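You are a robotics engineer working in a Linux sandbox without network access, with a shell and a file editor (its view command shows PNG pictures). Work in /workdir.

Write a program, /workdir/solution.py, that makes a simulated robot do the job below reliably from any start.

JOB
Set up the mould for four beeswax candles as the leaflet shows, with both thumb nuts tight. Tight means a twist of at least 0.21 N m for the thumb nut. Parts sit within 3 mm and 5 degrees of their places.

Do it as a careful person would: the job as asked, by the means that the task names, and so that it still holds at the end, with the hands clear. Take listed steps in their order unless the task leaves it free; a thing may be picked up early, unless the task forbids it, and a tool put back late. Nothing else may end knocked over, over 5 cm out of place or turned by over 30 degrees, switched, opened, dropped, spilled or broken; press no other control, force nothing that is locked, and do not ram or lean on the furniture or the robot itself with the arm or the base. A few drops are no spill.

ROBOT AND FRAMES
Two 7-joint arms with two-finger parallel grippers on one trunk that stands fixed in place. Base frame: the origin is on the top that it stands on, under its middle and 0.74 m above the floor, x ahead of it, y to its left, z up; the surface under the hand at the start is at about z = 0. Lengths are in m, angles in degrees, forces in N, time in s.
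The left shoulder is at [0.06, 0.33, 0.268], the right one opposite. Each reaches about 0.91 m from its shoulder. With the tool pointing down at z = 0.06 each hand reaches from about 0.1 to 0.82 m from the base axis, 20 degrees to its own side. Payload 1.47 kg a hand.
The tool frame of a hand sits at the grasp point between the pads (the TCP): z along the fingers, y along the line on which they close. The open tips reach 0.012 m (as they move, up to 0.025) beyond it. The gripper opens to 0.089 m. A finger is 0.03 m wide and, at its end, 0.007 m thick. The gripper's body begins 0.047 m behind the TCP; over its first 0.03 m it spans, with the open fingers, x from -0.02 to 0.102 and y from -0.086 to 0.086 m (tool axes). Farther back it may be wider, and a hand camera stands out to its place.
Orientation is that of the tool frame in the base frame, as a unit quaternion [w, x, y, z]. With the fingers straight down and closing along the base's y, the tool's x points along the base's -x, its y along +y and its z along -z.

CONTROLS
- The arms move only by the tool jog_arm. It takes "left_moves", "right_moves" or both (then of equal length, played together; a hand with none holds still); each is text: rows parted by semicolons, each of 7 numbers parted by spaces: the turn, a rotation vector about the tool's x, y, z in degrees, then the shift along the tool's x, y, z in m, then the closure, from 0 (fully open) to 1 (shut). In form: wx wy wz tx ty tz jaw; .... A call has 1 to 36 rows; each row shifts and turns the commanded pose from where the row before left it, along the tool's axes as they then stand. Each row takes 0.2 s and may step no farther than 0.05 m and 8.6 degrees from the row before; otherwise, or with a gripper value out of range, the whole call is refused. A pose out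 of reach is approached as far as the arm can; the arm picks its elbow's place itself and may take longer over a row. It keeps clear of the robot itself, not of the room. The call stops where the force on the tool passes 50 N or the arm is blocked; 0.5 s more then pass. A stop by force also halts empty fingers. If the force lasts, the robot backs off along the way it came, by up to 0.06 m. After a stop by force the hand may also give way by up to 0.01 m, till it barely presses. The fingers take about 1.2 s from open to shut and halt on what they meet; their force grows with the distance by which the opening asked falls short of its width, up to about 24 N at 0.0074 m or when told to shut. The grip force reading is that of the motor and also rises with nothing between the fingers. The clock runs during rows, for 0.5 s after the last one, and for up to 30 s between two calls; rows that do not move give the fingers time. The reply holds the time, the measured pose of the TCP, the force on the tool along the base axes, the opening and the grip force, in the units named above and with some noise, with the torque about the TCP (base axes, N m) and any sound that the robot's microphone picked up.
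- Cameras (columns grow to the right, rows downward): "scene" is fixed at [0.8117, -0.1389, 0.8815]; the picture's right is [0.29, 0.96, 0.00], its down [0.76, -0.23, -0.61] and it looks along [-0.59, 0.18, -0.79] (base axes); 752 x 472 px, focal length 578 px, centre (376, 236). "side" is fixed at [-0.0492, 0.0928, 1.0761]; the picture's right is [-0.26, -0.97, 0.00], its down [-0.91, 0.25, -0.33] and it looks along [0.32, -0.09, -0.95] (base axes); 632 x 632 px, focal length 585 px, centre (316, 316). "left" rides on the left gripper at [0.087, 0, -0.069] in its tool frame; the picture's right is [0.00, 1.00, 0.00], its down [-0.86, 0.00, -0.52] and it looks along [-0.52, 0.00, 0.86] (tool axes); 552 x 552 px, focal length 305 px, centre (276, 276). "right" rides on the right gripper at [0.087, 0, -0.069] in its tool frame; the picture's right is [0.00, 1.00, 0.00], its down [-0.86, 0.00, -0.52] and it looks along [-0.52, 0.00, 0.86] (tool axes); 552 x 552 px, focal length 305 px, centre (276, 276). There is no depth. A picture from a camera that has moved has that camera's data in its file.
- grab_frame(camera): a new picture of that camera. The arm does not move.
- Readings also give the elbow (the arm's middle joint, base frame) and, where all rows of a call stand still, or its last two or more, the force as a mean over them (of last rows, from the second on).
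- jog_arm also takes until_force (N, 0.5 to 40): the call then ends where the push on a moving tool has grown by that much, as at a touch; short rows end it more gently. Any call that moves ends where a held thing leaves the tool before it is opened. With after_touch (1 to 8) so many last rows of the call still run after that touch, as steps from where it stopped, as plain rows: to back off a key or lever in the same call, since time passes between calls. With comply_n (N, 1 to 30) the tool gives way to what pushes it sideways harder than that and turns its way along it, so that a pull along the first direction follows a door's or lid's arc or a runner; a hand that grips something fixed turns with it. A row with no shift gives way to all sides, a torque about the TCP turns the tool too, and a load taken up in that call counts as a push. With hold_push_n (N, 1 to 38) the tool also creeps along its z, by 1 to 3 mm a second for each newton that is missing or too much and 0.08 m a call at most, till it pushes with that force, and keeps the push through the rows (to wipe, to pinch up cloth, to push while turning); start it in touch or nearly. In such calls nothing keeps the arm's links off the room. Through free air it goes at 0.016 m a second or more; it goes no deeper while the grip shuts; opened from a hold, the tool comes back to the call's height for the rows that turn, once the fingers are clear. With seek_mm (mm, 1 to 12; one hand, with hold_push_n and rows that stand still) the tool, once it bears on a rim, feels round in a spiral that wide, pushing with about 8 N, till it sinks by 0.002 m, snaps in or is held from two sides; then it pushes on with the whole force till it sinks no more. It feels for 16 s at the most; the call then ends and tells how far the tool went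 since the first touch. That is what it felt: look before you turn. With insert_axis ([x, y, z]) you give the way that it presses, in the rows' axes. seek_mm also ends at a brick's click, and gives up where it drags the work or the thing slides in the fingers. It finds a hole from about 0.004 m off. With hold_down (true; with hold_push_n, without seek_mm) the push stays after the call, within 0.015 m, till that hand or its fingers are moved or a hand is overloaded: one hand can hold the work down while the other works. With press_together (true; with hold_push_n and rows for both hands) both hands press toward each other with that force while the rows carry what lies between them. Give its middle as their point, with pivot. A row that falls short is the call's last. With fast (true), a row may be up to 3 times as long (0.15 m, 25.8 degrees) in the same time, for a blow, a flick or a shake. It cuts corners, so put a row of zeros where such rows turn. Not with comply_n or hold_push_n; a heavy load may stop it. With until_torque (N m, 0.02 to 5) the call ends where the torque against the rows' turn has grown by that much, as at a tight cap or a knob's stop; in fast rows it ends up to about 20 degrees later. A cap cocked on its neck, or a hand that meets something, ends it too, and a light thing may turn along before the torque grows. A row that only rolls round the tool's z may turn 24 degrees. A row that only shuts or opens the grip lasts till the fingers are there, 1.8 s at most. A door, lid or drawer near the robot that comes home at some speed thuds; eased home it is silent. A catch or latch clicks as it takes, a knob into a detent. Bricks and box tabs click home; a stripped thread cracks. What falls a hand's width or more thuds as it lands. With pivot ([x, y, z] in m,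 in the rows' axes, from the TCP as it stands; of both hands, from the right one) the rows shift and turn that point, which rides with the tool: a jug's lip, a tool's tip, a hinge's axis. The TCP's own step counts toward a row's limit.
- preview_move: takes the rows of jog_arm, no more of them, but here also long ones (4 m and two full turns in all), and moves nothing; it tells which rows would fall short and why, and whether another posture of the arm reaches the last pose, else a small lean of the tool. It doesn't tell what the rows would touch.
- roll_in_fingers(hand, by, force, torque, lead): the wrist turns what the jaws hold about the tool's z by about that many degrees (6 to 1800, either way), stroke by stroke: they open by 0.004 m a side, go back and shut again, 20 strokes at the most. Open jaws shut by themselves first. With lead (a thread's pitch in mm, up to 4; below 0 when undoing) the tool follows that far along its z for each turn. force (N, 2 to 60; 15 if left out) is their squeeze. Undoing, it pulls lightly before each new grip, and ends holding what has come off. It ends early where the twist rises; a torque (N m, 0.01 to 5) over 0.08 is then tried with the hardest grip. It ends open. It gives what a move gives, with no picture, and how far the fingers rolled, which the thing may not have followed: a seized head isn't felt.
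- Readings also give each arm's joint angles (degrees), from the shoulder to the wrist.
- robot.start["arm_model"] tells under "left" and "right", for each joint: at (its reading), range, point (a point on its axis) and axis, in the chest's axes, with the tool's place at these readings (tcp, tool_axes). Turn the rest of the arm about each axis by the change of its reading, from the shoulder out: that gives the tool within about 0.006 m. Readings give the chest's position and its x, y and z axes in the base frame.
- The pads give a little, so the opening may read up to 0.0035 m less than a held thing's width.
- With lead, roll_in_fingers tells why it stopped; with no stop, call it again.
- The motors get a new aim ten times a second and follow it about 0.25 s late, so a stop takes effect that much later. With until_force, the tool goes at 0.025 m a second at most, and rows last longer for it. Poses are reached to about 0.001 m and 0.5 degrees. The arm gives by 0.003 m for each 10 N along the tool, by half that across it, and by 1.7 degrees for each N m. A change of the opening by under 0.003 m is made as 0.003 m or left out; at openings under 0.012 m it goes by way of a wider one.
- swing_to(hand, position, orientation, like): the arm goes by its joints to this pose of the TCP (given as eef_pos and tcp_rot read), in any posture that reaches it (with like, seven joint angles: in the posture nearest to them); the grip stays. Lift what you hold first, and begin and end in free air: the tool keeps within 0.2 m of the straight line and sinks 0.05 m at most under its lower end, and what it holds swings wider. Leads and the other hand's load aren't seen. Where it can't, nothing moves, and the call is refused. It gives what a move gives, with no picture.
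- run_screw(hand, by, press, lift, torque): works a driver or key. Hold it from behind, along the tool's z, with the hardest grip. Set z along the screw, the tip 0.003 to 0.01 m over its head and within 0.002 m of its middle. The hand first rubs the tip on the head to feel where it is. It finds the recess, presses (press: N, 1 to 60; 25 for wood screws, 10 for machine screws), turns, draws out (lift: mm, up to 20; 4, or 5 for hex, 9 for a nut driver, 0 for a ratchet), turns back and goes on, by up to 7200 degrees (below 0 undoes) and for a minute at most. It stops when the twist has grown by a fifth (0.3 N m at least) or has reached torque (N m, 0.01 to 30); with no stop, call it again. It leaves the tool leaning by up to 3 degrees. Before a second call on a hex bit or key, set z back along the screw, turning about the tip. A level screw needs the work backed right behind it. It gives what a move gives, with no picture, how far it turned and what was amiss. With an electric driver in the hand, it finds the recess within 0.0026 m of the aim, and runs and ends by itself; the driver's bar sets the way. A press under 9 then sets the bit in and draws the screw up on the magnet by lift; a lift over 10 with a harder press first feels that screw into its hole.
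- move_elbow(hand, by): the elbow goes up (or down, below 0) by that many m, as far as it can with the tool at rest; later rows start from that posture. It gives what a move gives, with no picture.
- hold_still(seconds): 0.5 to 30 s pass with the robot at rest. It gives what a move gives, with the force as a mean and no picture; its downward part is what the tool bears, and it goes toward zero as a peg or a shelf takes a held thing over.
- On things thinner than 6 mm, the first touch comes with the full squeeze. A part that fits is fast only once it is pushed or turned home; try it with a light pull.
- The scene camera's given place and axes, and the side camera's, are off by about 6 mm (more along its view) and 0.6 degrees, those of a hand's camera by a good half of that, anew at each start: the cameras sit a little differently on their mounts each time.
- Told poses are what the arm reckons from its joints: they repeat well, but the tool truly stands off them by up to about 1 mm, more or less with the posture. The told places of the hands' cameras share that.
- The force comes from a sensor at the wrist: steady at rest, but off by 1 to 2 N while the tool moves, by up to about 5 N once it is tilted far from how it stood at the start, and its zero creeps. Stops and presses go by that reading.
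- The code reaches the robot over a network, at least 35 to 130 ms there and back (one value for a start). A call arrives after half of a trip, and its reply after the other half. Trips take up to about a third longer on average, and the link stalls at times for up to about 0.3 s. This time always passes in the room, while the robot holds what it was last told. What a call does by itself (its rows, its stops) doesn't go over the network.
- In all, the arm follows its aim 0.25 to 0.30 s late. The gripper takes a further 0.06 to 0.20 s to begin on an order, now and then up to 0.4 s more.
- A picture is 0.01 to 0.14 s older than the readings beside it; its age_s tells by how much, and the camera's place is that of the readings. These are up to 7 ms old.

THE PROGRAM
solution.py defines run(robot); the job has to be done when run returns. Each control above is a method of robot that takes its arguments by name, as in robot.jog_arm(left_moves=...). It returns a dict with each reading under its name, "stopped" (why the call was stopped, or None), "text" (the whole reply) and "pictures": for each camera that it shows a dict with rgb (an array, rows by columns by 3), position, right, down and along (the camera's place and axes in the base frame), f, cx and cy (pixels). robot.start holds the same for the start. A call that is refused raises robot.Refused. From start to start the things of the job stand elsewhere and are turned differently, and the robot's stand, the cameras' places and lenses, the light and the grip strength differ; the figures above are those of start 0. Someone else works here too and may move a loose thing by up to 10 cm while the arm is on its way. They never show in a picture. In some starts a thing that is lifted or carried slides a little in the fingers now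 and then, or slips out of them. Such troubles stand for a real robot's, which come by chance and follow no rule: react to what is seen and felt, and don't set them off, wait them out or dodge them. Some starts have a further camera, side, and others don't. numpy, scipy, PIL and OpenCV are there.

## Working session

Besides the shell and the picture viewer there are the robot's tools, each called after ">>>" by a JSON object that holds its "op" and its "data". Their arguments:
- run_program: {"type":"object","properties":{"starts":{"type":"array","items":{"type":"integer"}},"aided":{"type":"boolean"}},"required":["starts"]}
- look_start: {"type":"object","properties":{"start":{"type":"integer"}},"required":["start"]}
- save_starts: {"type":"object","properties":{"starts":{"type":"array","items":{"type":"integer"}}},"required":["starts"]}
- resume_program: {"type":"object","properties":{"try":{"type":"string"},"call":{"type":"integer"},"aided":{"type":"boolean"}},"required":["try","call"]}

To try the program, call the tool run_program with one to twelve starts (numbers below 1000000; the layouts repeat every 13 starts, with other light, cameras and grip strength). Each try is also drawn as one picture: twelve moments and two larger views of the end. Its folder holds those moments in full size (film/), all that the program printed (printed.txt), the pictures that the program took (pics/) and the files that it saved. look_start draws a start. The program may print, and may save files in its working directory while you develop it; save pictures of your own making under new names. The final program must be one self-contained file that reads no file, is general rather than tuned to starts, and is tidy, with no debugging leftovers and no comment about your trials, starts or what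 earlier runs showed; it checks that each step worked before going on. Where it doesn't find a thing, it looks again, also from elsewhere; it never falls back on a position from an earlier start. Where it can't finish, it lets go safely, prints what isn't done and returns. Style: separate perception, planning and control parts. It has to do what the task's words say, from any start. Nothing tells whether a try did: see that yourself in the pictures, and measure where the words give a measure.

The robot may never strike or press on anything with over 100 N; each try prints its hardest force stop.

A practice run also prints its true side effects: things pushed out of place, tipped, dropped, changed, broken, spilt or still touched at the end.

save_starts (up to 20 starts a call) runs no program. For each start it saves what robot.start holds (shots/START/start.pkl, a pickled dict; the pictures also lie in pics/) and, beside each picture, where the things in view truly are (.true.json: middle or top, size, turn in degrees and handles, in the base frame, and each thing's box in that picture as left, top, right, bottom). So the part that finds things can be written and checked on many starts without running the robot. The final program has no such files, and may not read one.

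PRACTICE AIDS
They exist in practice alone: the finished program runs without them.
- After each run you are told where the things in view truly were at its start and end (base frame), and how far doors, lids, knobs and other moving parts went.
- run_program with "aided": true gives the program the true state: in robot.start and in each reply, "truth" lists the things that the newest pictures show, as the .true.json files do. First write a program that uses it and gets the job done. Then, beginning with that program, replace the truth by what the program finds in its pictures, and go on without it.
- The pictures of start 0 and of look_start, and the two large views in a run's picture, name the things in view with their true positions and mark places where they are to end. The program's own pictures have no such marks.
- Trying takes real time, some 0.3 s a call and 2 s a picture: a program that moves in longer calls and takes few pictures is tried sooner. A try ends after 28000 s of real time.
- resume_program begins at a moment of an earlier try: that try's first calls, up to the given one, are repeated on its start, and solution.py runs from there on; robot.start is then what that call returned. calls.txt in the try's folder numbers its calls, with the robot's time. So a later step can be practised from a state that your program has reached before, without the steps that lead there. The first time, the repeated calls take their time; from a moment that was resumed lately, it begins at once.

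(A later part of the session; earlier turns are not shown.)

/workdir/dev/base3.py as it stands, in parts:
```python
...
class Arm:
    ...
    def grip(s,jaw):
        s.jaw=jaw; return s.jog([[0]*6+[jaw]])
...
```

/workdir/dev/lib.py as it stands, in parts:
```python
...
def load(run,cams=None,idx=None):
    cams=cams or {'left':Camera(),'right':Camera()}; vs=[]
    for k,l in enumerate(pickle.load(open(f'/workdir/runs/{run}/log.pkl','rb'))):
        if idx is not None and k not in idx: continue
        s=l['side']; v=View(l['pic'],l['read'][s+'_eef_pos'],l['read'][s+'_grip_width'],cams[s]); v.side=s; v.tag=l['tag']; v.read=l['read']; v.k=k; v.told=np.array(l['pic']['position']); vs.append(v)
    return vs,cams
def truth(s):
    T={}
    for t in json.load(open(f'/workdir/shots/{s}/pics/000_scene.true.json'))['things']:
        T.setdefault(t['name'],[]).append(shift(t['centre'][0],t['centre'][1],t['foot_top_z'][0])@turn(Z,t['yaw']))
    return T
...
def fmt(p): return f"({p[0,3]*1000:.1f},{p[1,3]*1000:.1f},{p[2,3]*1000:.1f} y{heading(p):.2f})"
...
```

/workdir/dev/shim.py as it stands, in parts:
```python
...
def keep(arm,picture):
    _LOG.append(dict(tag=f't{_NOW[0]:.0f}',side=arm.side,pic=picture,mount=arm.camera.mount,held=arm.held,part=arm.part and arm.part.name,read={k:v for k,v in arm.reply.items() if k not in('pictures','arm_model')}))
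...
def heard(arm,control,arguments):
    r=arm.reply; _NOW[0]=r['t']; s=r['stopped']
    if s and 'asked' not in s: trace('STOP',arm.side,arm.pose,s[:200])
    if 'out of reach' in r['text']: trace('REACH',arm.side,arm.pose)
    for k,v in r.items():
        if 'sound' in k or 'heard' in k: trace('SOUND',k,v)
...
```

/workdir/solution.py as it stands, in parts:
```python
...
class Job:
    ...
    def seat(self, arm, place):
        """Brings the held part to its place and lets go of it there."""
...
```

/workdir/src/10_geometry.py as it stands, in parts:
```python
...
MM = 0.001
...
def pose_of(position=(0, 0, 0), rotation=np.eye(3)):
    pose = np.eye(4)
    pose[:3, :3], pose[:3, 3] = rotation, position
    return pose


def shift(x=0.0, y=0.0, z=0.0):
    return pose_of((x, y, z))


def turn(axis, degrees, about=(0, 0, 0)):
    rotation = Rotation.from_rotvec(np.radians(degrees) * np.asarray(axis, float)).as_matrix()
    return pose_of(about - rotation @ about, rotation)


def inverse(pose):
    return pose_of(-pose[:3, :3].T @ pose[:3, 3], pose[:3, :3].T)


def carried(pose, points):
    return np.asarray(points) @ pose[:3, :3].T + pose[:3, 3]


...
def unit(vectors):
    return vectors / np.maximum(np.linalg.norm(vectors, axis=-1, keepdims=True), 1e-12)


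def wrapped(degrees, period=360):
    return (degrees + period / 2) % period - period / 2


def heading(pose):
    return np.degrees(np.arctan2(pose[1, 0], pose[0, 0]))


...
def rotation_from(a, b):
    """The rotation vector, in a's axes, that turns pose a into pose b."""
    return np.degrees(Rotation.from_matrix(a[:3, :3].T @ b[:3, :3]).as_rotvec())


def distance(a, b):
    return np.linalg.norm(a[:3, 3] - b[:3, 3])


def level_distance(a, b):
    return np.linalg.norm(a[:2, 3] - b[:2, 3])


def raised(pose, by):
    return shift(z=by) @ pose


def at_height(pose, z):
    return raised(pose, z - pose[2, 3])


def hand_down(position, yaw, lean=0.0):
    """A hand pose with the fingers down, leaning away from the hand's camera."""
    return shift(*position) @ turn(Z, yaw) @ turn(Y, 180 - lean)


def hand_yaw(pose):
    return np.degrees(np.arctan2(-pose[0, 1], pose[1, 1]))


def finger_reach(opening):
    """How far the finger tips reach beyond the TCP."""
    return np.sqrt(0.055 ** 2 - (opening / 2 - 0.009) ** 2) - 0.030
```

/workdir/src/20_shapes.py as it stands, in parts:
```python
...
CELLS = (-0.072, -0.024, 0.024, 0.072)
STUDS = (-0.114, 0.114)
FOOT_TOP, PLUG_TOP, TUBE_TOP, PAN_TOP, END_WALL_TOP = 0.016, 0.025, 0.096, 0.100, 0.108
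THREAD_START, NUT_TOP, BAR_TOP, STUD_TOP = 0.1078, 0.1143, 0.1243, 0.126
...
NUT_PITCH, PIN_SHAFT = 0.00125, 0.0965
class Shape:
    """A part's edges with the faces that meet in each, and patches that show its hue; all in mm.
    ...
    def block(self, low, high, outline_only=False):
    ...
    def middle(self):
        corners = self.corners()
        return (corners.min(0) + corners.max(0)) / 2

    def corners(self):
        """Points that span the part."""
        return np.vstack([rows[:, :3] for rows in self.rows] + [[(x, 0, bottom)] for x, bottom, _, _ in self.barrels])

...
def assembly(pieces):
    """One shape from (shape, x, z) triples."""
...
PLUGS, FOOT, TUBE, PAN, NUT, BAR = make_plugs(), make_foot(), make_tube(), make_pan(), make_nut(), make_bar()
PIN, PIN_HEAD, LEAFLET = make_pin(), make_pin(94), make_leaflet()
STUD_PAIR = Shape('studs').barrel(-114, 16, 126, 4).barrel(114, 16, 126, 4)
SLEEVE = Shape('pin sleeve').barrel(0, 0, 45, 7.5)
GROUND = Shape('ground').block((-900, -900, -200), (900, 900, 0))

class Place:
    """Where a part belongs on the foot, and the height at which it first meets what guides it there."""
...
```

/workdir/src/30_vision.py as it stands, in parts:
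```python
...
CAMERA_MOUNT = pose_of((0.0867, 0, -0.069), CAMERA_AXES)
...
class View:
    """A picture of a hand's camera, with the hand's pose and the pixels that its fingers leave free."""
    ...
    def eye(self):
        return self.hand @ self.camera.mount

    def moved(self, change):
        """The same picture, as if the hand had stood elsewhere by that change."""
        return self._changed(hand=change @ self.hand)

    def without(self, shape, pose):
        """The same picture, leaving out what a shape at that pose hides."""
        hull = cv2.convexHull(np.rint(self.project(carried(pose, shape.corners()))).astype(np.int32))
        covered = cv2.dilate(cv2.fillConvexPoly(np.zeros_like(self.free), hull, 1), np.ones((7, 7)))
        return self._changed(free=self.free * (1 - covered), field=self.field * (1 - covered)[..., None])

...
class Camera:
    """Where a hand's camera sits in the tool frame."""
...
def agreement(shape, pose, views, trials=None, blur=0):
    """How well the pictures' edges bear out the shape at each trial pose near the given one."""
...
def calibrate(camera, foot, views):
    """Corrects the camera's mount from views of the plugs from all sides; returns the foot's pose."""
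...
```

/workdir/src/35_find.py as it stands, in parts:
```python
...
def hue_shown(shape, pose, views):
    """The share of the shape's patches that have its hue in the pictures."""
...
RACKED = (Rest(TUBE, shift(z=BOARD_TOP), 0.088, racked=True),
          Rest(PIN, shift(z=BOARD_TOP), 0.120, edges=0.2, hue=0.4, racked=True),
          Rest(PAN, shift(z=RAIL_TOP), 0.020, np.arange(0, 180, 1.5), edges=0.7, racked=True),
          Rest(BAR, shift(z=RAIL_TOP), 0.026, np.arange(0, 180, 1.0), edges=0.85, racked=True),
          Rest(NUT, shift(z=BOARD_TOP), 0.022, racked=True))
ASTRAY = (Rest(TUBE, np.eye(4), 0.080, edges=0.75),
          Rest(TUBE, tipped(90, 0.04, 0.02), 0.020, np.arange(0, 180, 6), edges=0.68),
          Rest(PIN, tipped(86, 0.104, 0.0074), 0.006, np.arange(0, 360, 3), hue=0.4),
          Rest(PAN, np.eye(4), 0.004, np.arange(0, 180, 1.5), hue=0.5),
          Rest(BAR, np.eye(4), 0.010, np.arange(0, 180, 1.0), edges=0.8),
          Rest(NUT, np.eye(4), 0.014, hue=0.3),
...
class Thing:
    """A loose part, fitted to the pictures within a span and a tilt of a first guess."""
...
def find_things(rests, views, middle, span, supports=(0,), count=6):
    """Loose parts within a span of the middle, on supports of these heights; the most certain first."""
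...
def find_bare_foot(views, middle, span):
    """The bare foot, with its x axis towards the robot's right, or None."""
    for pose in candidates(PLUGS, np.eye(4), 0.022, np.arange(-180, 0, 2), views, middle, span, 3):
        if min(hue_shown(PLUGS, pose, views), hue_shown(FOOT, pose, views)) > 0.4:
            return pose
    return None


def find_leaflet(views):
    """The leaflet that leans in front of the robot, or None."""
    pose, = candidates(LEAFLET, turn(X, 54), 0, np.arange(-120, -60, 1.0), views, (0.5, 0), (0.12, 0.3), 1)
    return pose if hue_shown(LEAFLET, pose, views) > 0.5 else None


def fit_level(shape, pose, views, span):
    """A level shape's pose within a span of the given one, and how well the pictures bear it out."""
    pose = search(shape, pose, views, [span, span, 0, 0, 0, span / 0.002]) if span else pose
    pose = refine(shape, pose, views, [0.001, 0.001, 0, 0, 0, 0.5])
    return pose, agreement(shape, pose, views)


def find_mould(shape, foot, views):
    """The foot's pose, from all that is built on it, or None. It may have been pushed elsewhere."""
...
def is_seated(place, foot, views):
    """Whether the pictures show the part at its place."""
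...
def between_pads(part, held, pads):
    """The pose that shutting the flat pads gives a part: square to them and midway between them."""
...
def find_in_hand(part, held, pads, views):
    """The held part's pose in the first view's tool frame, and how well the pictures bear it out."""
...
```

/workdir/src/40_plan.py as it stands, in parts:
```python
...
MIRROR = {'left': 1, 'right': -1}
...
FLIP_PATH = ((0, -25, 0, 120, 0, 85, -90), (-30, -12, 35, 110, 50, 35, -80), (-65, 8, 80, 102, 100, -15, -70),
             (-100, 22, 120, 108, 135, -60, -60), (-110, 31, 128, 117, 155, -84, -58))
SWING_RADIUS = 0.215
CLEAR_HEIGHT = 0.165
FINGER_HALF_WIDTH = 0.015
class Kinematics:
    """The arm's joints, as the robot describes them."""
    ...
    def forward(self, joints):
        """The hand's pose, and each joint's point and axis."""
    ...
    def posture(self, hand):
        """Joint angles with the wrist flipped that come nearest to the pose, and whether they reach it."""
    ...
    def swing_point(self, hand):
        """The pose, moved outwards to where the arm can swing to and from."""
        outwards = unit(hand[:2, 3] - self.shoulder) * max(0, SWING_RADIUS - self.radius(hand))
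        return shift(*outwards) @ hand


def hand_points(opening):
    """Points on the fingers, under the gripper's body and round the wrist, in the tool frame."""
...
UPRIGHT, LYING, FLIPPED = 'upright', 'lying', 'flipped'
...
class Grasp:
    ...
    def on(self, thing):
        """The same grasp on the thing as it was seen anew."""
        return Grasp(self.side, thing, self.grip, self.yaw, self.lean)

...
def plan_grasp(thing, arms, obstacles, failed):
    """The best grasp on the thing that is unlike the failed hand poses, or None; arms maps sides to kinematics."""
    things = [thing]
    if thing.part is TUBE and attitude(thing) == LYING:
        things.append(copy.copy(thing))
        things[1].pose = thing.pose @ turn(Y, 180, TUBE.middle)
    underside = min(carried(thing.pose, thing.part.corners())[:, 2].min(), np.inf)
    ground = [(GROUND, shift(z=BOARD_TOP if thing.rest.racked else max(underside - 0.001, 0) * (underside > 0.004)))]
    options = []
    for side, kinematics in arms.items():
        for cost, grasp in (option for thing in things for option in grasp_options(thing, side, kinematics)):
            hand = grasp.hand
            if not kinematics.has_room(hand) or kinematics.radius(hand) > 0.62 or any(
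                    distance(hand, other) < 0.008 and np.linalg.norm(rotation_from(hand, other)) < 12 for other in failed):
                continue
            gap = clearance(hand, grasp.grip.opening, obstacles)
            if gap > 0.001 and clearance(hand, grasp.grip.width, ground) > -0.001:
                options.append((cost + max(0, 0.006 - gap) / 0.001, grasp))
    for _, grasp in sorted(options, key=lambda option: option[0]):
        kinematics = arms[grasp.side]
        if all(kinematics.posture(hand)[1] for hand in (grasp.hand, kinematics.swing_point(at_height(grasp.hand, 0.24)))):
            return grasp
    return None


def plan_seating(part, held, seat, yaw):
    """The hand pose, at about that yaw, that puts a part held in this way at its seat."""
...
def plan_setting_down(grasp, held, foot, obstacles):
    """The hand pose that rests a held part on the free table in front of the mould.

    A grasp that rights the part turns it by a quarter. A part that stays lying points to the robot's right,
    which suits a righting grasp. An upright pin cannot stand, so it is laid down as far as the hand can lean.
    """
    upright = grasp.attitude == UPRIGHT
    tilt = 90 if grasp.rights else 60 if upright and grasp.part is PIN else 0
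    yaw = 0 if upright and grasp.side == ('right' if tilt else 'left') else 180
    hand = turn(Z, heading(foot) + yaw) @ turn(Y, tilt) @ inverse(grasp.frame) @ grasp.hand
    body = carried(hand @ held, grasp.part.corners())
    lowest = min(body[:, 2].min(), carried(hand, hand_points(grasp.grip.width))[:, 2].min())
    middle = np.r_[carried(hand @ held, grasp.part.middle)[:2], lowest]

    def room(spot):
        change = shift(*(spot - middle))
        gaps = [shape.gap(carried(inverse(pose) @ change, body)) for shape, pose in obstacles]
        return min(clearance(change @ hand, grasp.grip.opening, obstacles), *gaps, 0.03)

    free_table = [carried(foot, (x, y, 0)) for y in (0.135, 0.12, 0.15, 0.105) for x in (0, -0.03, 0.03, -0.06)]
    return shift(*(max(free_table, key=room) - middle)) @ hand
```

```bash
cd /workdir; python3 - <<'EOF'
p='src/40_plan.py'; s=open(p).read()
s=s.replace("SWING_RADIUS = 0.215\n","SWING_RADII = (0.215, 0.48)\n")
s=s.replace('''        """The pose, moved outwards to where the arm can swing to and from."""
        outwards = unit(hand[:2, 3] - self.shoulder) * max(0, SWING_RADIUS - self.radius(hand))
        return shift(*outwards) @ hand
''','''        """The pose, moved in or out to where the arm can swing to and from."""
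        radius = self.radius(hand)
        return shift(*unit(hand[:2, 3] - self.shoulder) * (np.clip(radius, *SWING_RADII) - radius)) @ hand
''')
s=s.replace('''        kinematics = arms[grasp.side]
        if all(kinematics.posture(hand)[1] for hand in (grasp.hand, kinematics.swing_point(at_height(grasp.hand, 0.24)))):
''','''        if all(arms[grasp.side].posture(raised(grasp.hand, rise))[1] for rise in (0.05, 0)):
''')
s=s.replace("underside = min(carried(thing.pose, thing.part.corners())[:, 2].min(), np.inf)","underside = carried(thing.pose, thing.part.corners())[:, 2].min()")
s=s.replace("A part that stays lying points to the robot's right,","A part that stays lying points to the robot's left,")
s=s.replace('''    upright = grasp.attitude == UPRIGHT
    tilt = 90 if grasp.rights else 60 if upright and grasp.part is PIN else 0
    yaw = 0 if upright and grasp.side == ('right' if tilt else 'left') else 180
''','''    tilt = 90 if grasp.rights else 60 if grasp.attitude == UPRIGHT and grasp.part is PIN else 0
    yaw = 180 * bool(tilt) + 180 * (grasp.side == 'right' and grasp.attitude != LYING)
''')
open(p,'w').write(s)
EOF
cat > src/50_control.py <<'EOF'


# ======================================================================================
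# Control: one arm
# ======================================================================================
FULL_OPENING = 0.089
ROWS_PER_CALL = 36


class Setback(Exception):
    """A step did not work as it should; it may be tried again."""


class Arm:
    """Moves one arm. Rows are steps from the commanded pose, which is kept as the aim.

    While it holds a part, grasp tells how that was taken and held is its pose in the tool frame.
    """

    def __init__(self, robot, side):
        self.robot, self.side, self.mirror = robot, side, MIRROR[side]
        self.reply = robot.start
        self.kinematics, self.camera = Kinematics(robot.start, side), Camera()
        self.aim, self.jaw = self.pose, 0.0
        self.grasp = self.held = None
        self.let_go_at = self.aim

    def _reading(self, name):
        return np.array(self.reply[f'{self.side}_{name}'], float)

    @property
    def pose(self):
        return pose_of(self._reading('eef_pos'), Rotation.from_quat(np.roll(self._reading('tcp_rot'), -1)).as_matrix())

    @property
    def opening(self):
        return float(self._reading('grip_width'))

    @property
    def twist(self):
        """The torque that resists a clockwise turn, seen from above."""
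        return self._reading('ft_torque')[2]

    def look(self):
        picture = self.robot.grab_frame(camera=self.side)['pictures'][self.side]
        keep(self, picture)  #DEV
        return View(picture, self._reading('eef_pos'), self.opening, self.camera)

    def _call(self, control, **arguments):
        """Runs a control. Returns whether it ended early in a way that its arguments asked for."""
        try:
            self.reply = getattr(self.robot, control)(**arguments)
        except self.robot.Refused as refusal:
            raise Setback(f'the {self.side} arm refused a move: {refusal}') from None
        stopped = self.reply['stopped'] or ''
        heard(self, control, arguments)  #DEV
        if stopped:
            self.aim = self.pose
        if self.grasp and ('left the tool' in stopped or self.opening < self.grasp.grip.width - 0.006):
            name, self.grasp = self.grasp.part.name, None
            self.aim = self.let_go_at = self.pose
            raise Setback(f'the {name} slipped out of the fingers')
        if stopped and 'asked' not in stopped and 'seek_mm' not in arguments:
            raise Setback(f'the {self.side} arm was stopped: {stopped}')
        return bool(stopped)

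    def _rows(self, poses, step):
        rows, start = [], self.aim
        for goal in poses:
            rotation = rotation_from(start, goal)
            count = int(max(distance(start, goal) / step, np.linalg.norm(rotation) / 8, 1) + 0.999)
            stride = (goal[:3, 3] - start[:3, 3]) / count
            for k in range(count):
                axes = start[:3, :3] @ Rotation.from_rotvec(np.radians(rotation) * k / count).as_matrix()
                rows.append([*rotation / count, *stride @ axes, self.jaw])
            start = goal
        return rows

    def _still(self, count):
        return [[0] * 6 + [self.jaw]] * count

    def _jog(self, rows, **options):
        text = '; '.join(' '.join(f'{value:.6f}' for value in row) for row in rows)
        return self._call('jog_arm', **{f'{self.side}_moves': text}, **options)

    def move(self, *poses, step=0.04, settle=False, **options):
        """Goes straight through the poses. Returns whether an asked-for touch ended the move."""
        rows = self._rows(poses, step) + self._still(2 * settle)
        for first in range(0, len(rows), ROWS_PER_CALL):
            if self._jog(rows[first:first + ROWS_PER_CALL], **options):
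                return True
        self.aim = poses[-1]
        miss = distance(self.pose, self.aim)
        if miss > 0.0013 or np.linalg.norm(rotation_from(self.pose, self.aim)) > 0.7:
            trace('miss', ((self.pose - self.aim)[:3, 3] / MM).round(1), rotation_from(self.pose, self.aim).round(1))  #DEV
            self.aim = self.pose
        if miss > 0.006:
            raise Setback(f'the {self.side} arm fell short of a pose')
        return False

    def feel(self, pose, force, step=0.004):
        """Goes slowly towards the pose. Returns whether something was touched."""
        return self.move(pose, step=step, until_force=force)

    def swing(self, pose, joints):
        orientation = np.roll(Rotation.from_matrix(pose[:3, :3]).as_quat(), 1)
        self._call('swing_to', hand=self.side, position=pose[:3, 3].tolist(),
                   orientation=orientation.tolist(), like=[float(angle) for angle in joints])
        self.aim = pose

    def flip_wrist(self):
        for joints in FLIP_PATH:
            self.swing(self.kinematics.forward(joints)[0], joints)

    def above_all(self, hand):
        """The pose, raised till the fingers and what they hold clear all the work."""
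        points = hand_points(self.opening)
        if self.grasp:
            points = np.vstack([points, carried(self.held, self.grasp.part.corners())])
        return raised(hand, max(0, CLEAR_HEIGHT - carried(hand, points)[:, 2].min()))

    def _top(self, hand):
        """A pose over this one from which the arm can swing freely, with the joint angles for it."""
        for pose in (hand, hand_down(hand[:3, 3], hand_yaw(hand))):
            top = self.kinematics.swing_point(self.above_all(pose))
            joints, reached = self.kinematics.posture(top)
            if reached:
                break
        return top, joints

    def rise(self):
        """Goes straight up a little, then on to where the arm can swing freely."""
        top, _ = self._top(self.aim)
        if distance(top, self.aim) > 0.002:
            self.move(raised(self.aim, min(0.03, top[2, 3] - self.aim[2, 3])), top)

    def travel(self, hand):
        """Goes over the top of all the work to the pose."""
        self.rise()
        top, joints = self._top(hand)
        self.swing(top, joints)
        if not np.allclose(top, hand, atol=1e-4):
            self.move(hand, settle=True)

    def open_to(self, opening):
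        if self.grasp:
            self.grasp, self.let_go_at = None, self.aim
        self.jaw = 1 - opening / FULL_OPENING
        self._jog(self._still(1))

    def shut(self):
        self.jaw = 1.0
        self._jog(self._still(1))

    def resting_twist(self):
        """The mean of a few readings of the twist, with the hand at rest."""
        twists = []
        for _ in range(3):
            self._jog(self._still(1))
            twists.append(self.twist)
        return np.mean(twists)

    def roll(self, degrees, **options):
        """Turns the hand about its own axis, clockwise seen from above. Returns whether a torque ended it."""
        count = int(abs(degrees) / 22.5 + 0.999) or 1
        goal = self.aim @ turn(Z, degrees)
        resisted = self._jog([[0, 0, degrees / count, 0, 0, 0, self.jaw]] * count, **options)
        self.aim = self.pose if resisted else goal
        return resisted

    def seek_hole(self, force, radius):
        """Presses down and feels round till the held part sinks in."""
        self._jog(self._still(3), hold_push_n=force, seek_mm=radius / MM, insert_axis=(-self.aim[2, :3]).tolist())
        self.aim = self.pose
EOF
cat > src/60_job.py <<'EOF'


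# ======================================================================================
# Control: looking round and keeping track of the work
# ======================================================================================
# Hand yaw, height, and offsets along the tool's x and y, of the views that calibrate a camera.
FOOT_VIEWS = ((-90, 0.22, 0, 0), (-20, 0.26, 0, 0.04), (50, 0.19, 0.02, -0.02), (-135, 0.19, -0.03, 0),
              (180, 0.2, 0.04, 0.03))
LOOKOUTS = ((0.35, 0.01), (0.3, 0.25), (0.3, -0.25), (0.19, 0.01), (0.46, 0.4), (0.46, -0.4))
PART_COUNTS = {TUBE: 4, PAN: 1, NUT: 2, BAR: 1, PIN: 4}


class Bench:
    """The two arms, and what they know of the foot, the parts built onto it, the loose parts and the fixtures."""

    def __init__(self, robot):
        self.arms = {side: Arm(robot, side) for side in MIRROR}
        self.foot, self.built, self.loose, self.fixtures = None, [], [], []
        self.last_seen = np.eye(4)

    def other(self, arm):
        return self.arms['left' if arm.side == 'right' else 'right']

    def nearest_arm(self, y):
        return self.arms['left' if y >= 0 else 'right']

    def park(self, arm):
        arm.travel(hand_down((0.3, 0.38 * arm.mirror, 0.3), -90 * arm.mirror))

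    def make_way_for(self, arm):
        other = self.other(arm)
        if other.aim[1, 3] * other.mirror < 0.27:
            self.park(other)

    def mould(self):
        return assembly([(FOOT, 0, 0), (PLUGS, 0, 0)] + [(place.part, place.x, place.z) for place in self.built])

    def obstacles(self, but=None):
        loose = [(thing.part, thing.pose) for thing in self.loose if thing is not but]
        return loose + self.fixtures + [(self.mould(), self.foot), (STUD_PAIR, self.foot)]

    def views_from(self, arm, poses):
        """Pictures from these poses of the empty hand."""
        self.make_way_for(arm)
        arm.rise()
        if arm.jaw:
            arm.open_to(FULL_OPENING)
        views = []
        for pose in poses:
            arm.travel(pose)
            views.append(arm.look())
        return views

    def views_round(self, arm, spot, height, yaws=(180, -90, 90)):
        return self.views_from(arm, [hand_down((*spot[:2], height), yaw * arm.mirror) for yaw in yaws])

    def take_stock(self):
        """Calibrates both hands' cameras, and finds the foot, the racked parts and the leaflet."""
        for arm in self.arms.values():
            arm.flip_wrist()
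        views = []
        for side in ('left', 'right'):
            arm = self.arms[side]
            self.park(self.other(arm))
            views += self._sight_foot(arm)
            rack = (0.29, 0.28 * arm.mirror)
            views += self.views_round(arm, rack, 0.3, (180, -90))
            self.loose += [thing for thing in find_things(RACKED, views[-2:], rack, (0.2, 0.24)) if thing.certainty >= 1]
        self.fixtures = [(SLEEVE, thing.pose) for thing in self.loose if thing.part is PIN]
        leaflet = find_leaflet(views)
        if leaflet is not None:
            self.fixtures.append((GROUND_UNDER_LEAFLET, leaflet))
        trace('stock', leaflet, *[f'{t.part.name[-4:]}{(t.pose[:2, 3] / MM).round().astype(int)}{t.certainty:.1f}' for t in self.loose])  #DEV

    def _sight_foot(self, arm):
        """Finds the bare foot and calibrates the hand's camera on its plugs; returns the views."""
        for x, y, yaw in ((0.24, 0, -90), (0.26, 0, 180), (0.33, 0.05, -135), (0.3, -0.03, -90)):
            foot = find_bare_foot(self.views_round(arm, (x, y * arm.mirror), 0.26, [yaw]), (0.27, 0), (0.2, 0.22))
            if foot is None:
                continue
            views = self.views_from(arm, [
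                hand_down((*foot[:2, 3], height), yaw * arm.mirror) @ shift(ahead, aside * arm.mirror)
                for yaw, height, ahead, aside in FOOT_VIEWS])
            foot = calibrate(arm.camera, foot, views)
            trace('foot', arm.side, foot, [round(agreement(PLUGS, foot, [view]), 2) for view in views])  #DEV
            if min(agreement(PLUGS, foot, [view]) for view in views) > 0.6:
                self.foot = foot
                return views
            arm.camera.mount = CAMERA_MOUNT
        raise Setback('the mould foot was not found')

    def sight_mould(self, views):
        foot = find_mould(self.mould(), self.foot, views)
        if foot is None:
            raise Setback('the mould is not where it was')
        self.foot = foot

    def review(self, arm, places):
        """Looks where the mould stands now, and which of these places are filled."""
        views = self.views_round(arm, carried(self.foot, 0.03 * Y), 0.24, (180, -90))
        self.sight_mould(views)
        filled = [place for place in places if is_seated(place, self.foot, views)]
        self.built = [place for place in self.built if place not in places] + filled

    def loose_things(self, part):
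        """The loose parts of this kind; looks for any that are not accounted for."""
        def known():
            return [thing for thing in self.loose if thing.part is part]

        wanted = PART_COUNTS[part] - sum(place.part is part for place in self.built)
        last = self.last_seen[:2, 3]
        for spot in [np.clip(last, (0.24, -0.4), (0.4, 0.4))] + sorted(LOOKOUTS, key=lambda spot: np.linalg.norm(spot - last)):
            if len(known()) >= wanted:
                break
            self._search(part, spot, wanted - len(known()))
        return known()

    def _is_news(self, thing):
        known = [other.middle for other in self.loose if other.part is thing.part]
        known += [carried(place.pose(self.foot), place.part.middle) for place in self.built if place.part is thing.part]
        return all(np.linalg.norm(middle - thing.middle) > 0.015 for middle in known)

    def _search(self, part, spot, count):
        """Looks round the spot, then closer at whatever may be such a part."""
        rests = [rest for rest in ASTRAY if rest.part is part]
        views = self.views_round(self.nearest_arm(spot[1]), spot, 0.27)
        guesses = find_things(rests, views, spot, (0.2, 0.2), (0, 0.01, 0.02), 4)
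        guesses += find_things([rest for rest in RACKED if rest.part is part], views, spot, (0.2, 0.2))
        if part is not TUBE:
            guesses += find_things(rests, views, self.foot[:2, 3], (0.08, 0.16), (0.1, 0.112, 0.124), 3)
        guesses = sorted(filter(self._is_news, guesses), key=lambda thing: -thing.certainty)
        trace('search', part.name, spot, *[describe(thing) for thing in guesses[:4]])  #DEV
        for guess in guesses[:count + 1]:
            if guess.certainty < 0.75 or count == 0:
                break
            thing = self._look_closer(guess, rests)
            if thing.certainty >= 1 and self._is_news(thing):
                self.loose.append(thing)
                count -= 1

    def _look_closer(self, guess, rests):
        arm = self.nearest_arm(guess.middle[1])
        spot = arm.kinematics.swing_point(shift(*guess.middle))[:2, 3]
        views = self.views_round(arm, (np.clip(spot[0], 0.19, 0.4), spot[1]), max(0.19, guess.middle[2] + 0.12))
        support = max(0, carried(guess.pose, guess.part.corners())[:, 2].min())
        things = [Thing(guess.rest, guess.pose, views, 0.006, 8)]
        things += find_things(rests, views, guess.middle, (0.02, 0.02), (support, support + 0.008), 1)
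        trace('closer', *[describe(thing) for thing in things])  #DEV
        return max(things, key=lambda thing: thing.certainty)


# ======================================================================================
# Control: taking parts and seating them
# ======================================================================================
ENTRY_FORCE = {TUBE: 5, PAN: 2, NUT: 3, BAR: 2, PIN: 1}
SEAT_FORCE = 4
# Where a part is offered, in mm from its place, till it goes in.
OFFERS = ((0, 0), (0, 0), (1, 0), (-1, 0), (0, 1), (0, -1))


class Fitter:
    """Takes loose parts and puts them onto the mould."""

    def __init__(self, bench):
        self.bench, self.failed_grasps = bench, []

    def holder(self):
        return next((arm for arm in self.bench.arms.values() if arm.grasp), None)

    def install(self, place):
        """Fills the place. A part that is not upright is first set down the right way up."""
        for _ in range(6):
            arm = self.holder() or self._take(self._choose(place.part))
            if arm.grasp.can_seat:
                return self._seat(arm, place)
            self.set_down(arm)
        raise Setback(f'the {place.part.name} could not be turned upright')

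    def _choose(self, part):
        """A grasp on a loose part of this kind: strays first, then the racked ones from the outside in."""
        bench = self.bench
        arms = {side: arm.kinematics for side, arm in bench.arms.items()}

        def order(thing):
            return thing.rest.racked, -min(arm.radius(thing.pose) for arm in arms.values())

        for thing in sorted(bench.loose_things(part), key=order):
            grasp = plan_grasp(thing, arms, bench.obstacles(but=thing), self.failed_grasps)
            trace('plan', describe(thing), grasp and (grasp.side, grasp.grip.width, grasp.grip.along, round(grasp.yaw), grasp.lean, grasp.rights))  #DEV
            if grasp:
                return grasp
        self.failed_grasps = []
        raise Setback(f'no {part.name} was found where the fingers can take it')

    def _take(self, grasp):
        """Picks a part up; returns the arm that holds it."""
        bench, arm, thing = self.bench, self.bench.arms[grasp.side], grasp.thing
        bench.make_way_for(arm)
        self.failed_grasps.append(grasp.hand)
        arm.rise()
        arm.open_to(grasp.grip.opening)
        arm.travel(raised(grasp.hand, 0.04))
        bench.loose = [other for other in bench.loose if np.linalg.norm(other.middle - thing.middle) > 0.001]
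        bench.last_seen = shift(*thing.middle)
        views = [arm.look()]
        grasp = self._sight(grasp, views)
        arm.move(raised(grasp.hand, 0.03))
        if arm.feel(grasp.hand, 5, 0.005):
            if arm.aim[2, 3] > grasp.hand[2, 3] + 0.005:
                raise Setback(f'the fingers met something above the {thing.part.name}')
            arm.move(raised(arm.aim, 0.001))
        views.append(arm.look())
        grasp = self._sight(grasp, views)
        arm.shut()
        trace('took', thing.part.name, arm.side, arm.pose, round(arm.opening / MM, 1), arm._reading('grip_force'))  #DEV
        if not -min(0.004, 0.8 * grasp.grip.width) < arm.opening - grasp.grip.width < 0.004:
            arm.open_to(grasp.grip.opening)
            raise Setback(f'the fingers missed the {thing.part.name}')
        arm.grasp, arm.held = grasp, inverse(views[-1].hand) @ grasp.thing.pose
        if grasp.can_seat:
            arm.held = between_pads(grasp.part, arm.held, grasp.pads)
        arm.rise()
        self.failed_grasps = []
        return arm

    @staticmethod
    def _sight(grasp, views):
        """The grasp on the part as the hand's own camera shows it."""
        rest = grasp.thing.rest
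        seen = Thing(rest, grasp.thing.pose, views, 0.006, 5)
        trace('see', inverse(grasp.thing.pose) @ seen.pose, round(seen.edges, 2), round(seen.hue, 2), round(agreement(rest.looks, seen.pose, views[-1:]), 2))  #DEV
        if agreement(rest.looks, seen.pose, views[-1:]) < 0.8 * rest.edges:
            raise Setback(f'the {rest.part.name} is no longer where it was')
        return grasp.on(seen)

    def set_down(self, arm):
        """Rests the held part on the free table and lets go of it."""
        bench, grasp = self.bench, arm.grasp
        hand = plan_setting_down(grasp, arm.held, bench.foot, bench.obstacles())
        bench.make_way_for(arm)
        arm.travel(raised(hand, 0.035))
        touched = arm.feel(raised(hand, -0.012), 3, 0.005)
        trace('set down', touched, inverse(hand) @ arm.pose, arm.pose)  #DEV
        arm.move(raised(arm.aim, 0.0005))
        arm.open_to(min(grasp.grip.width + 0.014, FULL_OPENING))
        arm.rise()
        bench.last_seen = arm.let_go_at

    def _check_hold(self, arm, views):
        grasp = arm.grasp
        held, score = find_in_hand(grasp.part, arm.held, grasp.pads, views)
        trace('hold', inverse(arm.held) @ held, round(score, 2))  #DEV
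        if score < 0.55:
            self.set_down(arm)
            raise Setback(f'the {grasp.part.name} has shifted too far in the fingers')
        arm.held = held

    def _seating_hand(self, arm, place, offer=(0, 0)):
        yaw = heading(self.bench.foot)
        if arm.grasp.attitude == LYING:
            yaw += 150
        else:
            yaw += -90 if place.part is NUT else 0 if arm.side == 'left' else 180
        return plan_seating(place.part, arm.held, place.pose(self.bench.foot) @ shift(*np.array(offer) * MM), yaw)

    def _hover(self, arm, place):
        """Checks the hold and the mould from over the free table, then brings the part over its place."""
        bench = self.bench
        bench.make_way_for(arm)
        aside = bench.foot[:3, 1] * (0.06 if place.part is NUT else 0.11)
        arm.travel(shift(*aside) @ raised(arm.above_all(self._seating_hand(arm, place)), 0.005))
        view = arm.look()
        self._check_hold(arm, [view])
        bench.sight_mould([view.without(place.part, view.hand @ arm.held)])
        arm.travel(raised(self._seating_hand(arm, place), place.entry - place.z + 0.012))

    def _check_pin(self, arm, place):
        """A hand cannot see how its pin leans towards the camera, so the other hand looks from the side."""
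        bench, watcher = self.bench, self.bench.other(arm)
        post = hand_down((*place.pose(bench.foot)[:2, 3], 0.2), -135 * watcher.mirror) @ shift(x=0.17) @ turn(Y, -20)
        if distance(watcher.aim, post) > 0.01:
            watcher.open_to(FULL_OPENING)
            watcher.travel(post)
        own, side = arm.look(), watcher.look()
        bar = assembly([(BAR, 0, NUT_TOP)])
        bench.foot, score = fit_level(bar, bench.foot, [own.without(PIN, own.hand @ arm.held)], 0)
        from_side, side_score = fit_level(bar, bench.foot, [side], 0.003)
        trace('bar', inverse(bench.foot) @ from_side, round(score, 2), round(side_score, 2))  #DEV
        if min(score, side_score) < 0.5:
            raise Setback('the wick bar is not where it was')
        self._check_hold(arm, [own, side.moved(bench.foot @ inverse(from_side))])

    def _enter(self, arm, place, offer):
        """Offers the part to what guides it; returns the hand's pose for the seat if it went in."""
        for _ in range(3):
            if place.part is PIN:
                self._check_pin(arm, place)
            else:
                self._check_hold(arm, [arm.look()])
            hand, drop = self._seating_hand(arm, place, offer), place.entry - place.z
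            far_off = level_distance(hand, arm.aim) > 0.002 or np.linalg.norm(rotation_from(hand, arm.aim)) > 1
            arm.move(raised(hand, drop + (0.008 if far_off else 0.004)), step=0.01, settle=far_off)
            if not far_off:
                break
        blocked = arm.feel(raised(hand, drop - 0.006), ENTRY_FORCE[place.part], 0.002)
        trace('entry', blocked, inverse(hand) @ arm.pose)  #DEV
        if blocked and place.part is NUT:
            arm.seek_hole(6, 0.003)
            hand = at_height(arm.aim, hand[2, 3])
        return hand if arm.aim[2, 3] < hand[2, 3] + drop - 0.004 else None

    def _lower(self, arm, place, hand):
        """Lowers the part that has entered; returns whether it came down to its seat."""
        for _ in range(2):
            touched = arm.feel(raised(hand, -0.003), SEAT_FORCE, 0.005)
            short = (arm.pose @ arm.held)[2, 3] - place.z
            trace('down', touched, round(short / MM, 1), arm._reading('contact_force'))  #DEV
            if short < (0.018 if arm.grasp.attitude == LYING else 0.008 if place.part in (NUT, PIN) else 0.002):
                return True
        return False

    def _seat(self, arm, place):
        """Brings the held part to its place, lets go of it there and looks whether it sits."""
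        self._hover(arm, place)
        for offer in OFFERS:
            hand = self._enter(arm, place, offer)
            if hand is not None and self._lower(arm, place, hand):
                break
            arm.move(raised(arm.aim, place.entry + 0.008 - (arm.aim @ arm.held)[2, 3]), step=0.02, settle=True)
        else:
            raise Setback(f'the {place.part.name} did not go in')
        arm.open_to(arm.grasp.grip.width + (0.008 if place.part is NUT else 0.014))
        arm.move(raised(arm.aim, 0.06), settle=True)
        if not is_seated(place, self.bench.foot, [arm.look()]):
            raise Setback(f'the {place.part.name} is not seen at its place')
        self.bench.built.append(place)


# ======================================================================================
# Control: screwing the thumb nuts down
# ======================================================================================
# The job's measure of tight is 0.21 N m. The pads ride over a nut's corners not far above it.
WANTED_TWIST, LEAST_TWIST = 0.27, 0.225
NUT_WIDTH, NUT_OPENING = 0.027, 0.034


class Tightener:
    """Turns the thumb nuts with the left hand, whose finger tips pass just over the pan's end walls."""

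    def __init__(self, bench):
        self.bench, self.arm = bench, bench.arms['left']
        self.wall_heights = {}

    def _over(self, nut, tips, opening):
        """The hand's pose on the nut's axis, closing along the foot, with its finger tips at that height."""
        foot = self.bench.foot
        return hand_down(carried(foot, (nut.x, 0, tips + finger_reach(opening))), heading(foot) + 90)

    def _go_to(self, nut):
        self.bench.make_way_for(self.arm)
        self.arm.rise()
        self.arm.open_to(NUT_OPENING)
        self.arm.travel(self._over(nut, STUD_TOP + 0.01, NUT_OPENING))

    def _touch_down(self, nut, opening, highest, lowest):
        """The height at which fingers that far apart meet something beside the stud."""
        arm = self.arm
        arm.move(self._over(nut, STUD_TOP, opening), step=0.02)
        arm.open_to(opening)
        if not arm.feel(self._over(nut, highest + 0.003, opening), 8, 0.005):
            if arm.feel(self._over(nut, lowest - 0.003, opening), 2, 0.002):
                height = arm.pose[2, 3] - finger_reach(arm.opening)
                arm.move(self._over(nut, max(height + 0.008, 0.121), opening), step=0.01)
                return height
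        raise Setback('the pan or a thumb nut was not felt where it should be')

    def _grip(self, nut):
        """Shuts the fingers on the nut; returns the hand's pose."""
        start = self._over(nut, self.wall_heights[nut] + 0.0026, NUT_WIDTH)
        self.arm.move(start, step=0.01)
        self.arm.shut()
        if abs(self.arm.opening - NUT_WIDTH) > 0.004:
            self.arm.open_to(NUT_OPENING)
            raise Setback('the fingers missed a thumb nut')
        return start

    def _return_to(self, start):
        """Lets go of the nut and turns the hand back, clear of the pan's side walls."""
        turned = wrapped(hand_yaw(start) - hand_yaw(self.arm.aim) - 90) + 90
        self.arm.open_to(NUT_OPENING)
        self.arm.move(raised(start, 0.01) @ turn(Z, turned))
        self.arm.roll(-turned)

    def run_down(self, nut):
        """Screws the nut down till it is just short of the pan."""
        self._go_to(nut)
        self.wall_heights[nut] = self._touch_down(nut, 0.033, END_WALL_TOP, END_WALL_TOP)
        top = 0.123
        for _ in range(6):
            top = self._touch_down(nut, 0.016, min(top, 0.123), NUT_TOP)
            degrees = min((top - self.wall_heights[nut] - NUT_TOP + END_WALL_TOP) / NUT_PITCH * 360, 1620)
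            trace('nut', round(self.wall_heights[nut] / MM, 2), round(top / MM, 2), round(degrees))  #DEV
            nut.z = top - NUT_TOP + PAN_TOP
            if degrees < 150:
                return
            self.arm.open_to(NUT_OPENING)
            strokes = int(degrees / 180 + 0.999)
            for _ in range(strokes):
                start = self._grip(nut)
                resisted = self.arm.roll(degrees / strokes, until_torque=0.15)
                self._return_to(start)
                if resisted:
                    break
        raise Setback('a thumb nut does not run down its thread')

    def tighten(self, nut, step):
        """Turns the nut on till it resists with the wanted twist, or with the most that the pads can give."""
        self._go_to(nut)
        zero = self.arm.resting_twist()
        for _ in range(6):
            start, twists, turned, firm = self._grip(nut), [0.0], 0, False
            while turned < 165 and not firm:
                step = 3.5 if twists[-1] > 0.1 else step
                self.arm.roll(step)
                turned += step
                twists.append(self.arm.twist - zero)
                steady = np.convolve(twists, (0.5, 0.5), 'valid')
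                firm = steady[-1] > WANTED_TWIST or steady.max() > max(LEAST_TWIST, steady[-1] + 0.08)
            trace('tighten', firm, turned, round(zero, 3), ' '.join(f'{100 * twist:.0f}' for twist in twists))  #DEV
            self._return_to(start)
            if firm:
                nut.z = PAN_TOP
                return
        raise Setback('a thumb nut does not get tight')


# ======================================================================================
# The job
# ======================================================================================
TRIES = 8


class Unfinished(Exception):
    """A step has failed for good."""


class Job:
    def __init__(self, robot):
        self.bench = Bench(robot)
        self.fitter, self.tightener = Fitter(self.bench), Tightener(self.bench)
        self.tubes = [Place(TUBE, x, FOOT_TOP, PLUG_TOP) for x in CELLS]
        self.pan = [Place(PAN, 0, TUBE_TOP, STUD_TOP)]
        self.nuts = [Place(NUT, x, THREAD_START, STUD_TOP) for x in STUDS]
        self.bar = [Place(BAR, 0, NUT_TOP, STUD_TOP)]
        self.pins = [Place(PIN, x, BAR_TOP - PIN_SHAFT, BAR_TOP) for x in CELLS[::-1]]
        self.steps = [('find the parts', self.find_parts),
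                      ('stand the tubes on the plugs', lambda: self.fill(self.tubes)),
                      ('lay the pouring pan on', lambda: self.fill(self.pan)),
                      ('put the thumb nuts on', lambda: self.fill(self.nuts)),
                      ('tighten the thumb nuts', self.screw_down),
                      ('lay the wick bar on', lambda: self.fill(self.bar)),
                      ('hang the wick pins in', lambda: self.fill(self.pins)),
                      ('check the mould', self.check)]

    def persist(self, step, after_setback=None):
        """Does the step, trying again after each setback."""
        for count in range(TRIES):
            try:
                if count and after_setback:
                    after_setback()
                return step()
            except Setback as setback:
                print(f'Setback: {setback}.')
                trace('SETBACK', setback)  #DEV
                reason = setback
                for arm in self.bench.arms.values():
                    if arm.let_go_at is not None:
                        self.bench.last_seen, arm.let_go_at = arm.let_go_at, None
        raise Unfinished(reason)

    def find_parts(self):
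        self.persist(self.bench.take_stock)

    def review(self, places):
        if not self.fitter.holder():
            bench = self.bench
            bench.review(min(bench.arms.values(), key=lambda arm: abs(arm.aim[1, 3])), places)

    def fill(self, places):
        def empty():
            return [place for place in places if place not in self.bench.built]

        def fill_next():
            checkpoint(self)  #DEV
            for place in empty()[:1]:
                self.fitter.install(place)

        for _ in range(2 * len(places) + 2):
            if not empty():
                return
            self.persist(fill_next, lambda: self.review(places))
        raise Unfinished(f'the {places[0].part.name} does not stay at its place')

    def screw_down(self):
        def look_again():
            self.bench.review(self.tightener.arm, [])

        checkpoint(self)  #DEV
        self.persist(look_again)
        for nut in self.nuts[::-1]:
            self.persist(lambda: self.tightener.run_down(nut), look_again)
        checkpoint(self)  #DEV
        for step in (15, 3.5):
            for nut in self.nuts:
                self.persist(lambda: self.tightener.tighten(nut, step), look_again)

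    def check(self):
        self.persist(lambda: self.review(self.pins))
        self.fill(self.pins)

    def clear_hands(self):
        """Sets down whatever is still held and takes both hands away from the work."""
        for arm in self.bench.arms.values():
            try:
                if arm.grasp:
                    self.persist(lambda: arm.grasp and self.fitter.set_down(arm))
                self.persist(lambda: self.bench.park(arm))
            except Unfinished as reason:
                print(f'The {arm.side} hand could not be taken clear: {reason}.')

    def do(self):
        try:
            while self.steps:
                self.steps[0][1]()
                self.steps.pop(0)
            print('The mould is set up.')
        except Unfinished as reason:
            print(f'Stopped because {reason}. Not done: {", ".join(name for name, _ in self.steps)}.')
        self.clear_hands()


def run(robot):
    Job(robot).do()
EOF
python3 - <<'EOF'
p='/workdir/src/50_control.py'; s=open(p).read()
s=s.replace("""        self.grasp = self.held = None
        self.let_go_at = self.aim
""","""        self.grasp = self.held = self.let_go_at = None
""")
open(p,'w').write(s)
p='/workdir/src/60_job.py'; s=open(p).read()
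s=s.replace("GROUND_UNDER_LEAFLET","LEAFLET_STAND")
s=s.replace("        bench.last_seen = arm.let_go_at\n","        bench.last_seen, arm.let_go_at = hand, None\n")
open(p,'w').write(s)
p='/workdir/src/20_shapes.py'; s=open(p).read()
s=s.replace("GROUND = Shape(","LEAFLET_STAND = Shape('leaflet stand').block((-225, 0, -200), (225, 328, 0))\nGROUND = Shape(")
open(p,'w').write(s)
EOF
cat > dev/p9.py <<'EOF'
exec(open('/workdir/dev/lib.py').read())
import time
def trace(*a): pass
cal=pickle.load(open('/workdir/dev/cal.pkl','rb')); print(type(cal), list(cal)[:3] if isinstance(cal,dict) else cal[0])
for s in range(1,13):
    vs,c=load(f'022_start{s}')
    if s==1: print([(v.side,v.tag) for v in vs])
    t=time.time(); p=find_leaflet(vs); T=truth(s)['mould leaflet'][0]@shift(y=-0.0965)
    print(s, p is not None and fmt(p), fmt(T), f'{time.time()-t:.1f}s', p is not None and round(hue_shown(LEAFLET,p,vs),2))
EOF
python3 dev/p9.py
```

```text
<class 'dict'> [(1, 'right'), (1, 'left'), (2, 'right')]
[('right', 'foot'), ('right', 'foot'), ('right', 'foot'), ('right', 'foot'), ('right', 'foot'), ('right', 'board'), ('right', 'board'), ('left', 'foot'), ('left', 'foot'), ('left', 'foot'), ('left', 'foot'), ('left', 'foot'), ('left', 'board'), ('left', 'board')]
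1 (487.5,2.5,0.0 y-82.00) (483.4,-1.4,0.0 y-82.00) 3.0s 0.99
2 (481.2,111.3,0.0 y-80.00) (473.0,110.2,0.0 y-80.00) 2.7s 0.97
3 (467.5,57.5,0.0 y-88.00) (469.6,54.9,0.0 y-87.00) 2.6s 0.96
4 (491.2,113.8,0.0 y-84.00) (486.0,112.9,0.0 y-84.00) 2.5s 0.98
5 (498.8,42.5,0.0 y-94.00) (492.6,39.4,0.0 y-92.00) 2.5s 0.99
6 (465.0,20.0,0.0 y-100.00) (462.7,19.1,0.0 y-99.00) 2.4s 0.99
7 (490.0,-42.5,0.0 y-83.00) (481.2,-43.8,0.0 y-83.00) 2.4s 0.99
8 (492.5,-65.0,0.0 y-82.00) (486.4,-71.4,0.0 y-82.00) 2.7s 0.99
9 (498.8,22.5,0.0 y-88.00) (493.6,23.9,0.0 y-87.00) 2.8s 0.94
10 (510.0,123.8,0.0 y-89.00) (504.5,126.3,0.0 y-89.00) 2.8s 0.95
11 (497.5,12.5,0.0 y-90.00) (494.5,8.0,0.0 y-90.00) 2.9s 0.99
12 (483.8,-2.5,0.0 y-82.00) (480.4,4.6,0.0 y-82.00) 2.9s 0.98
```

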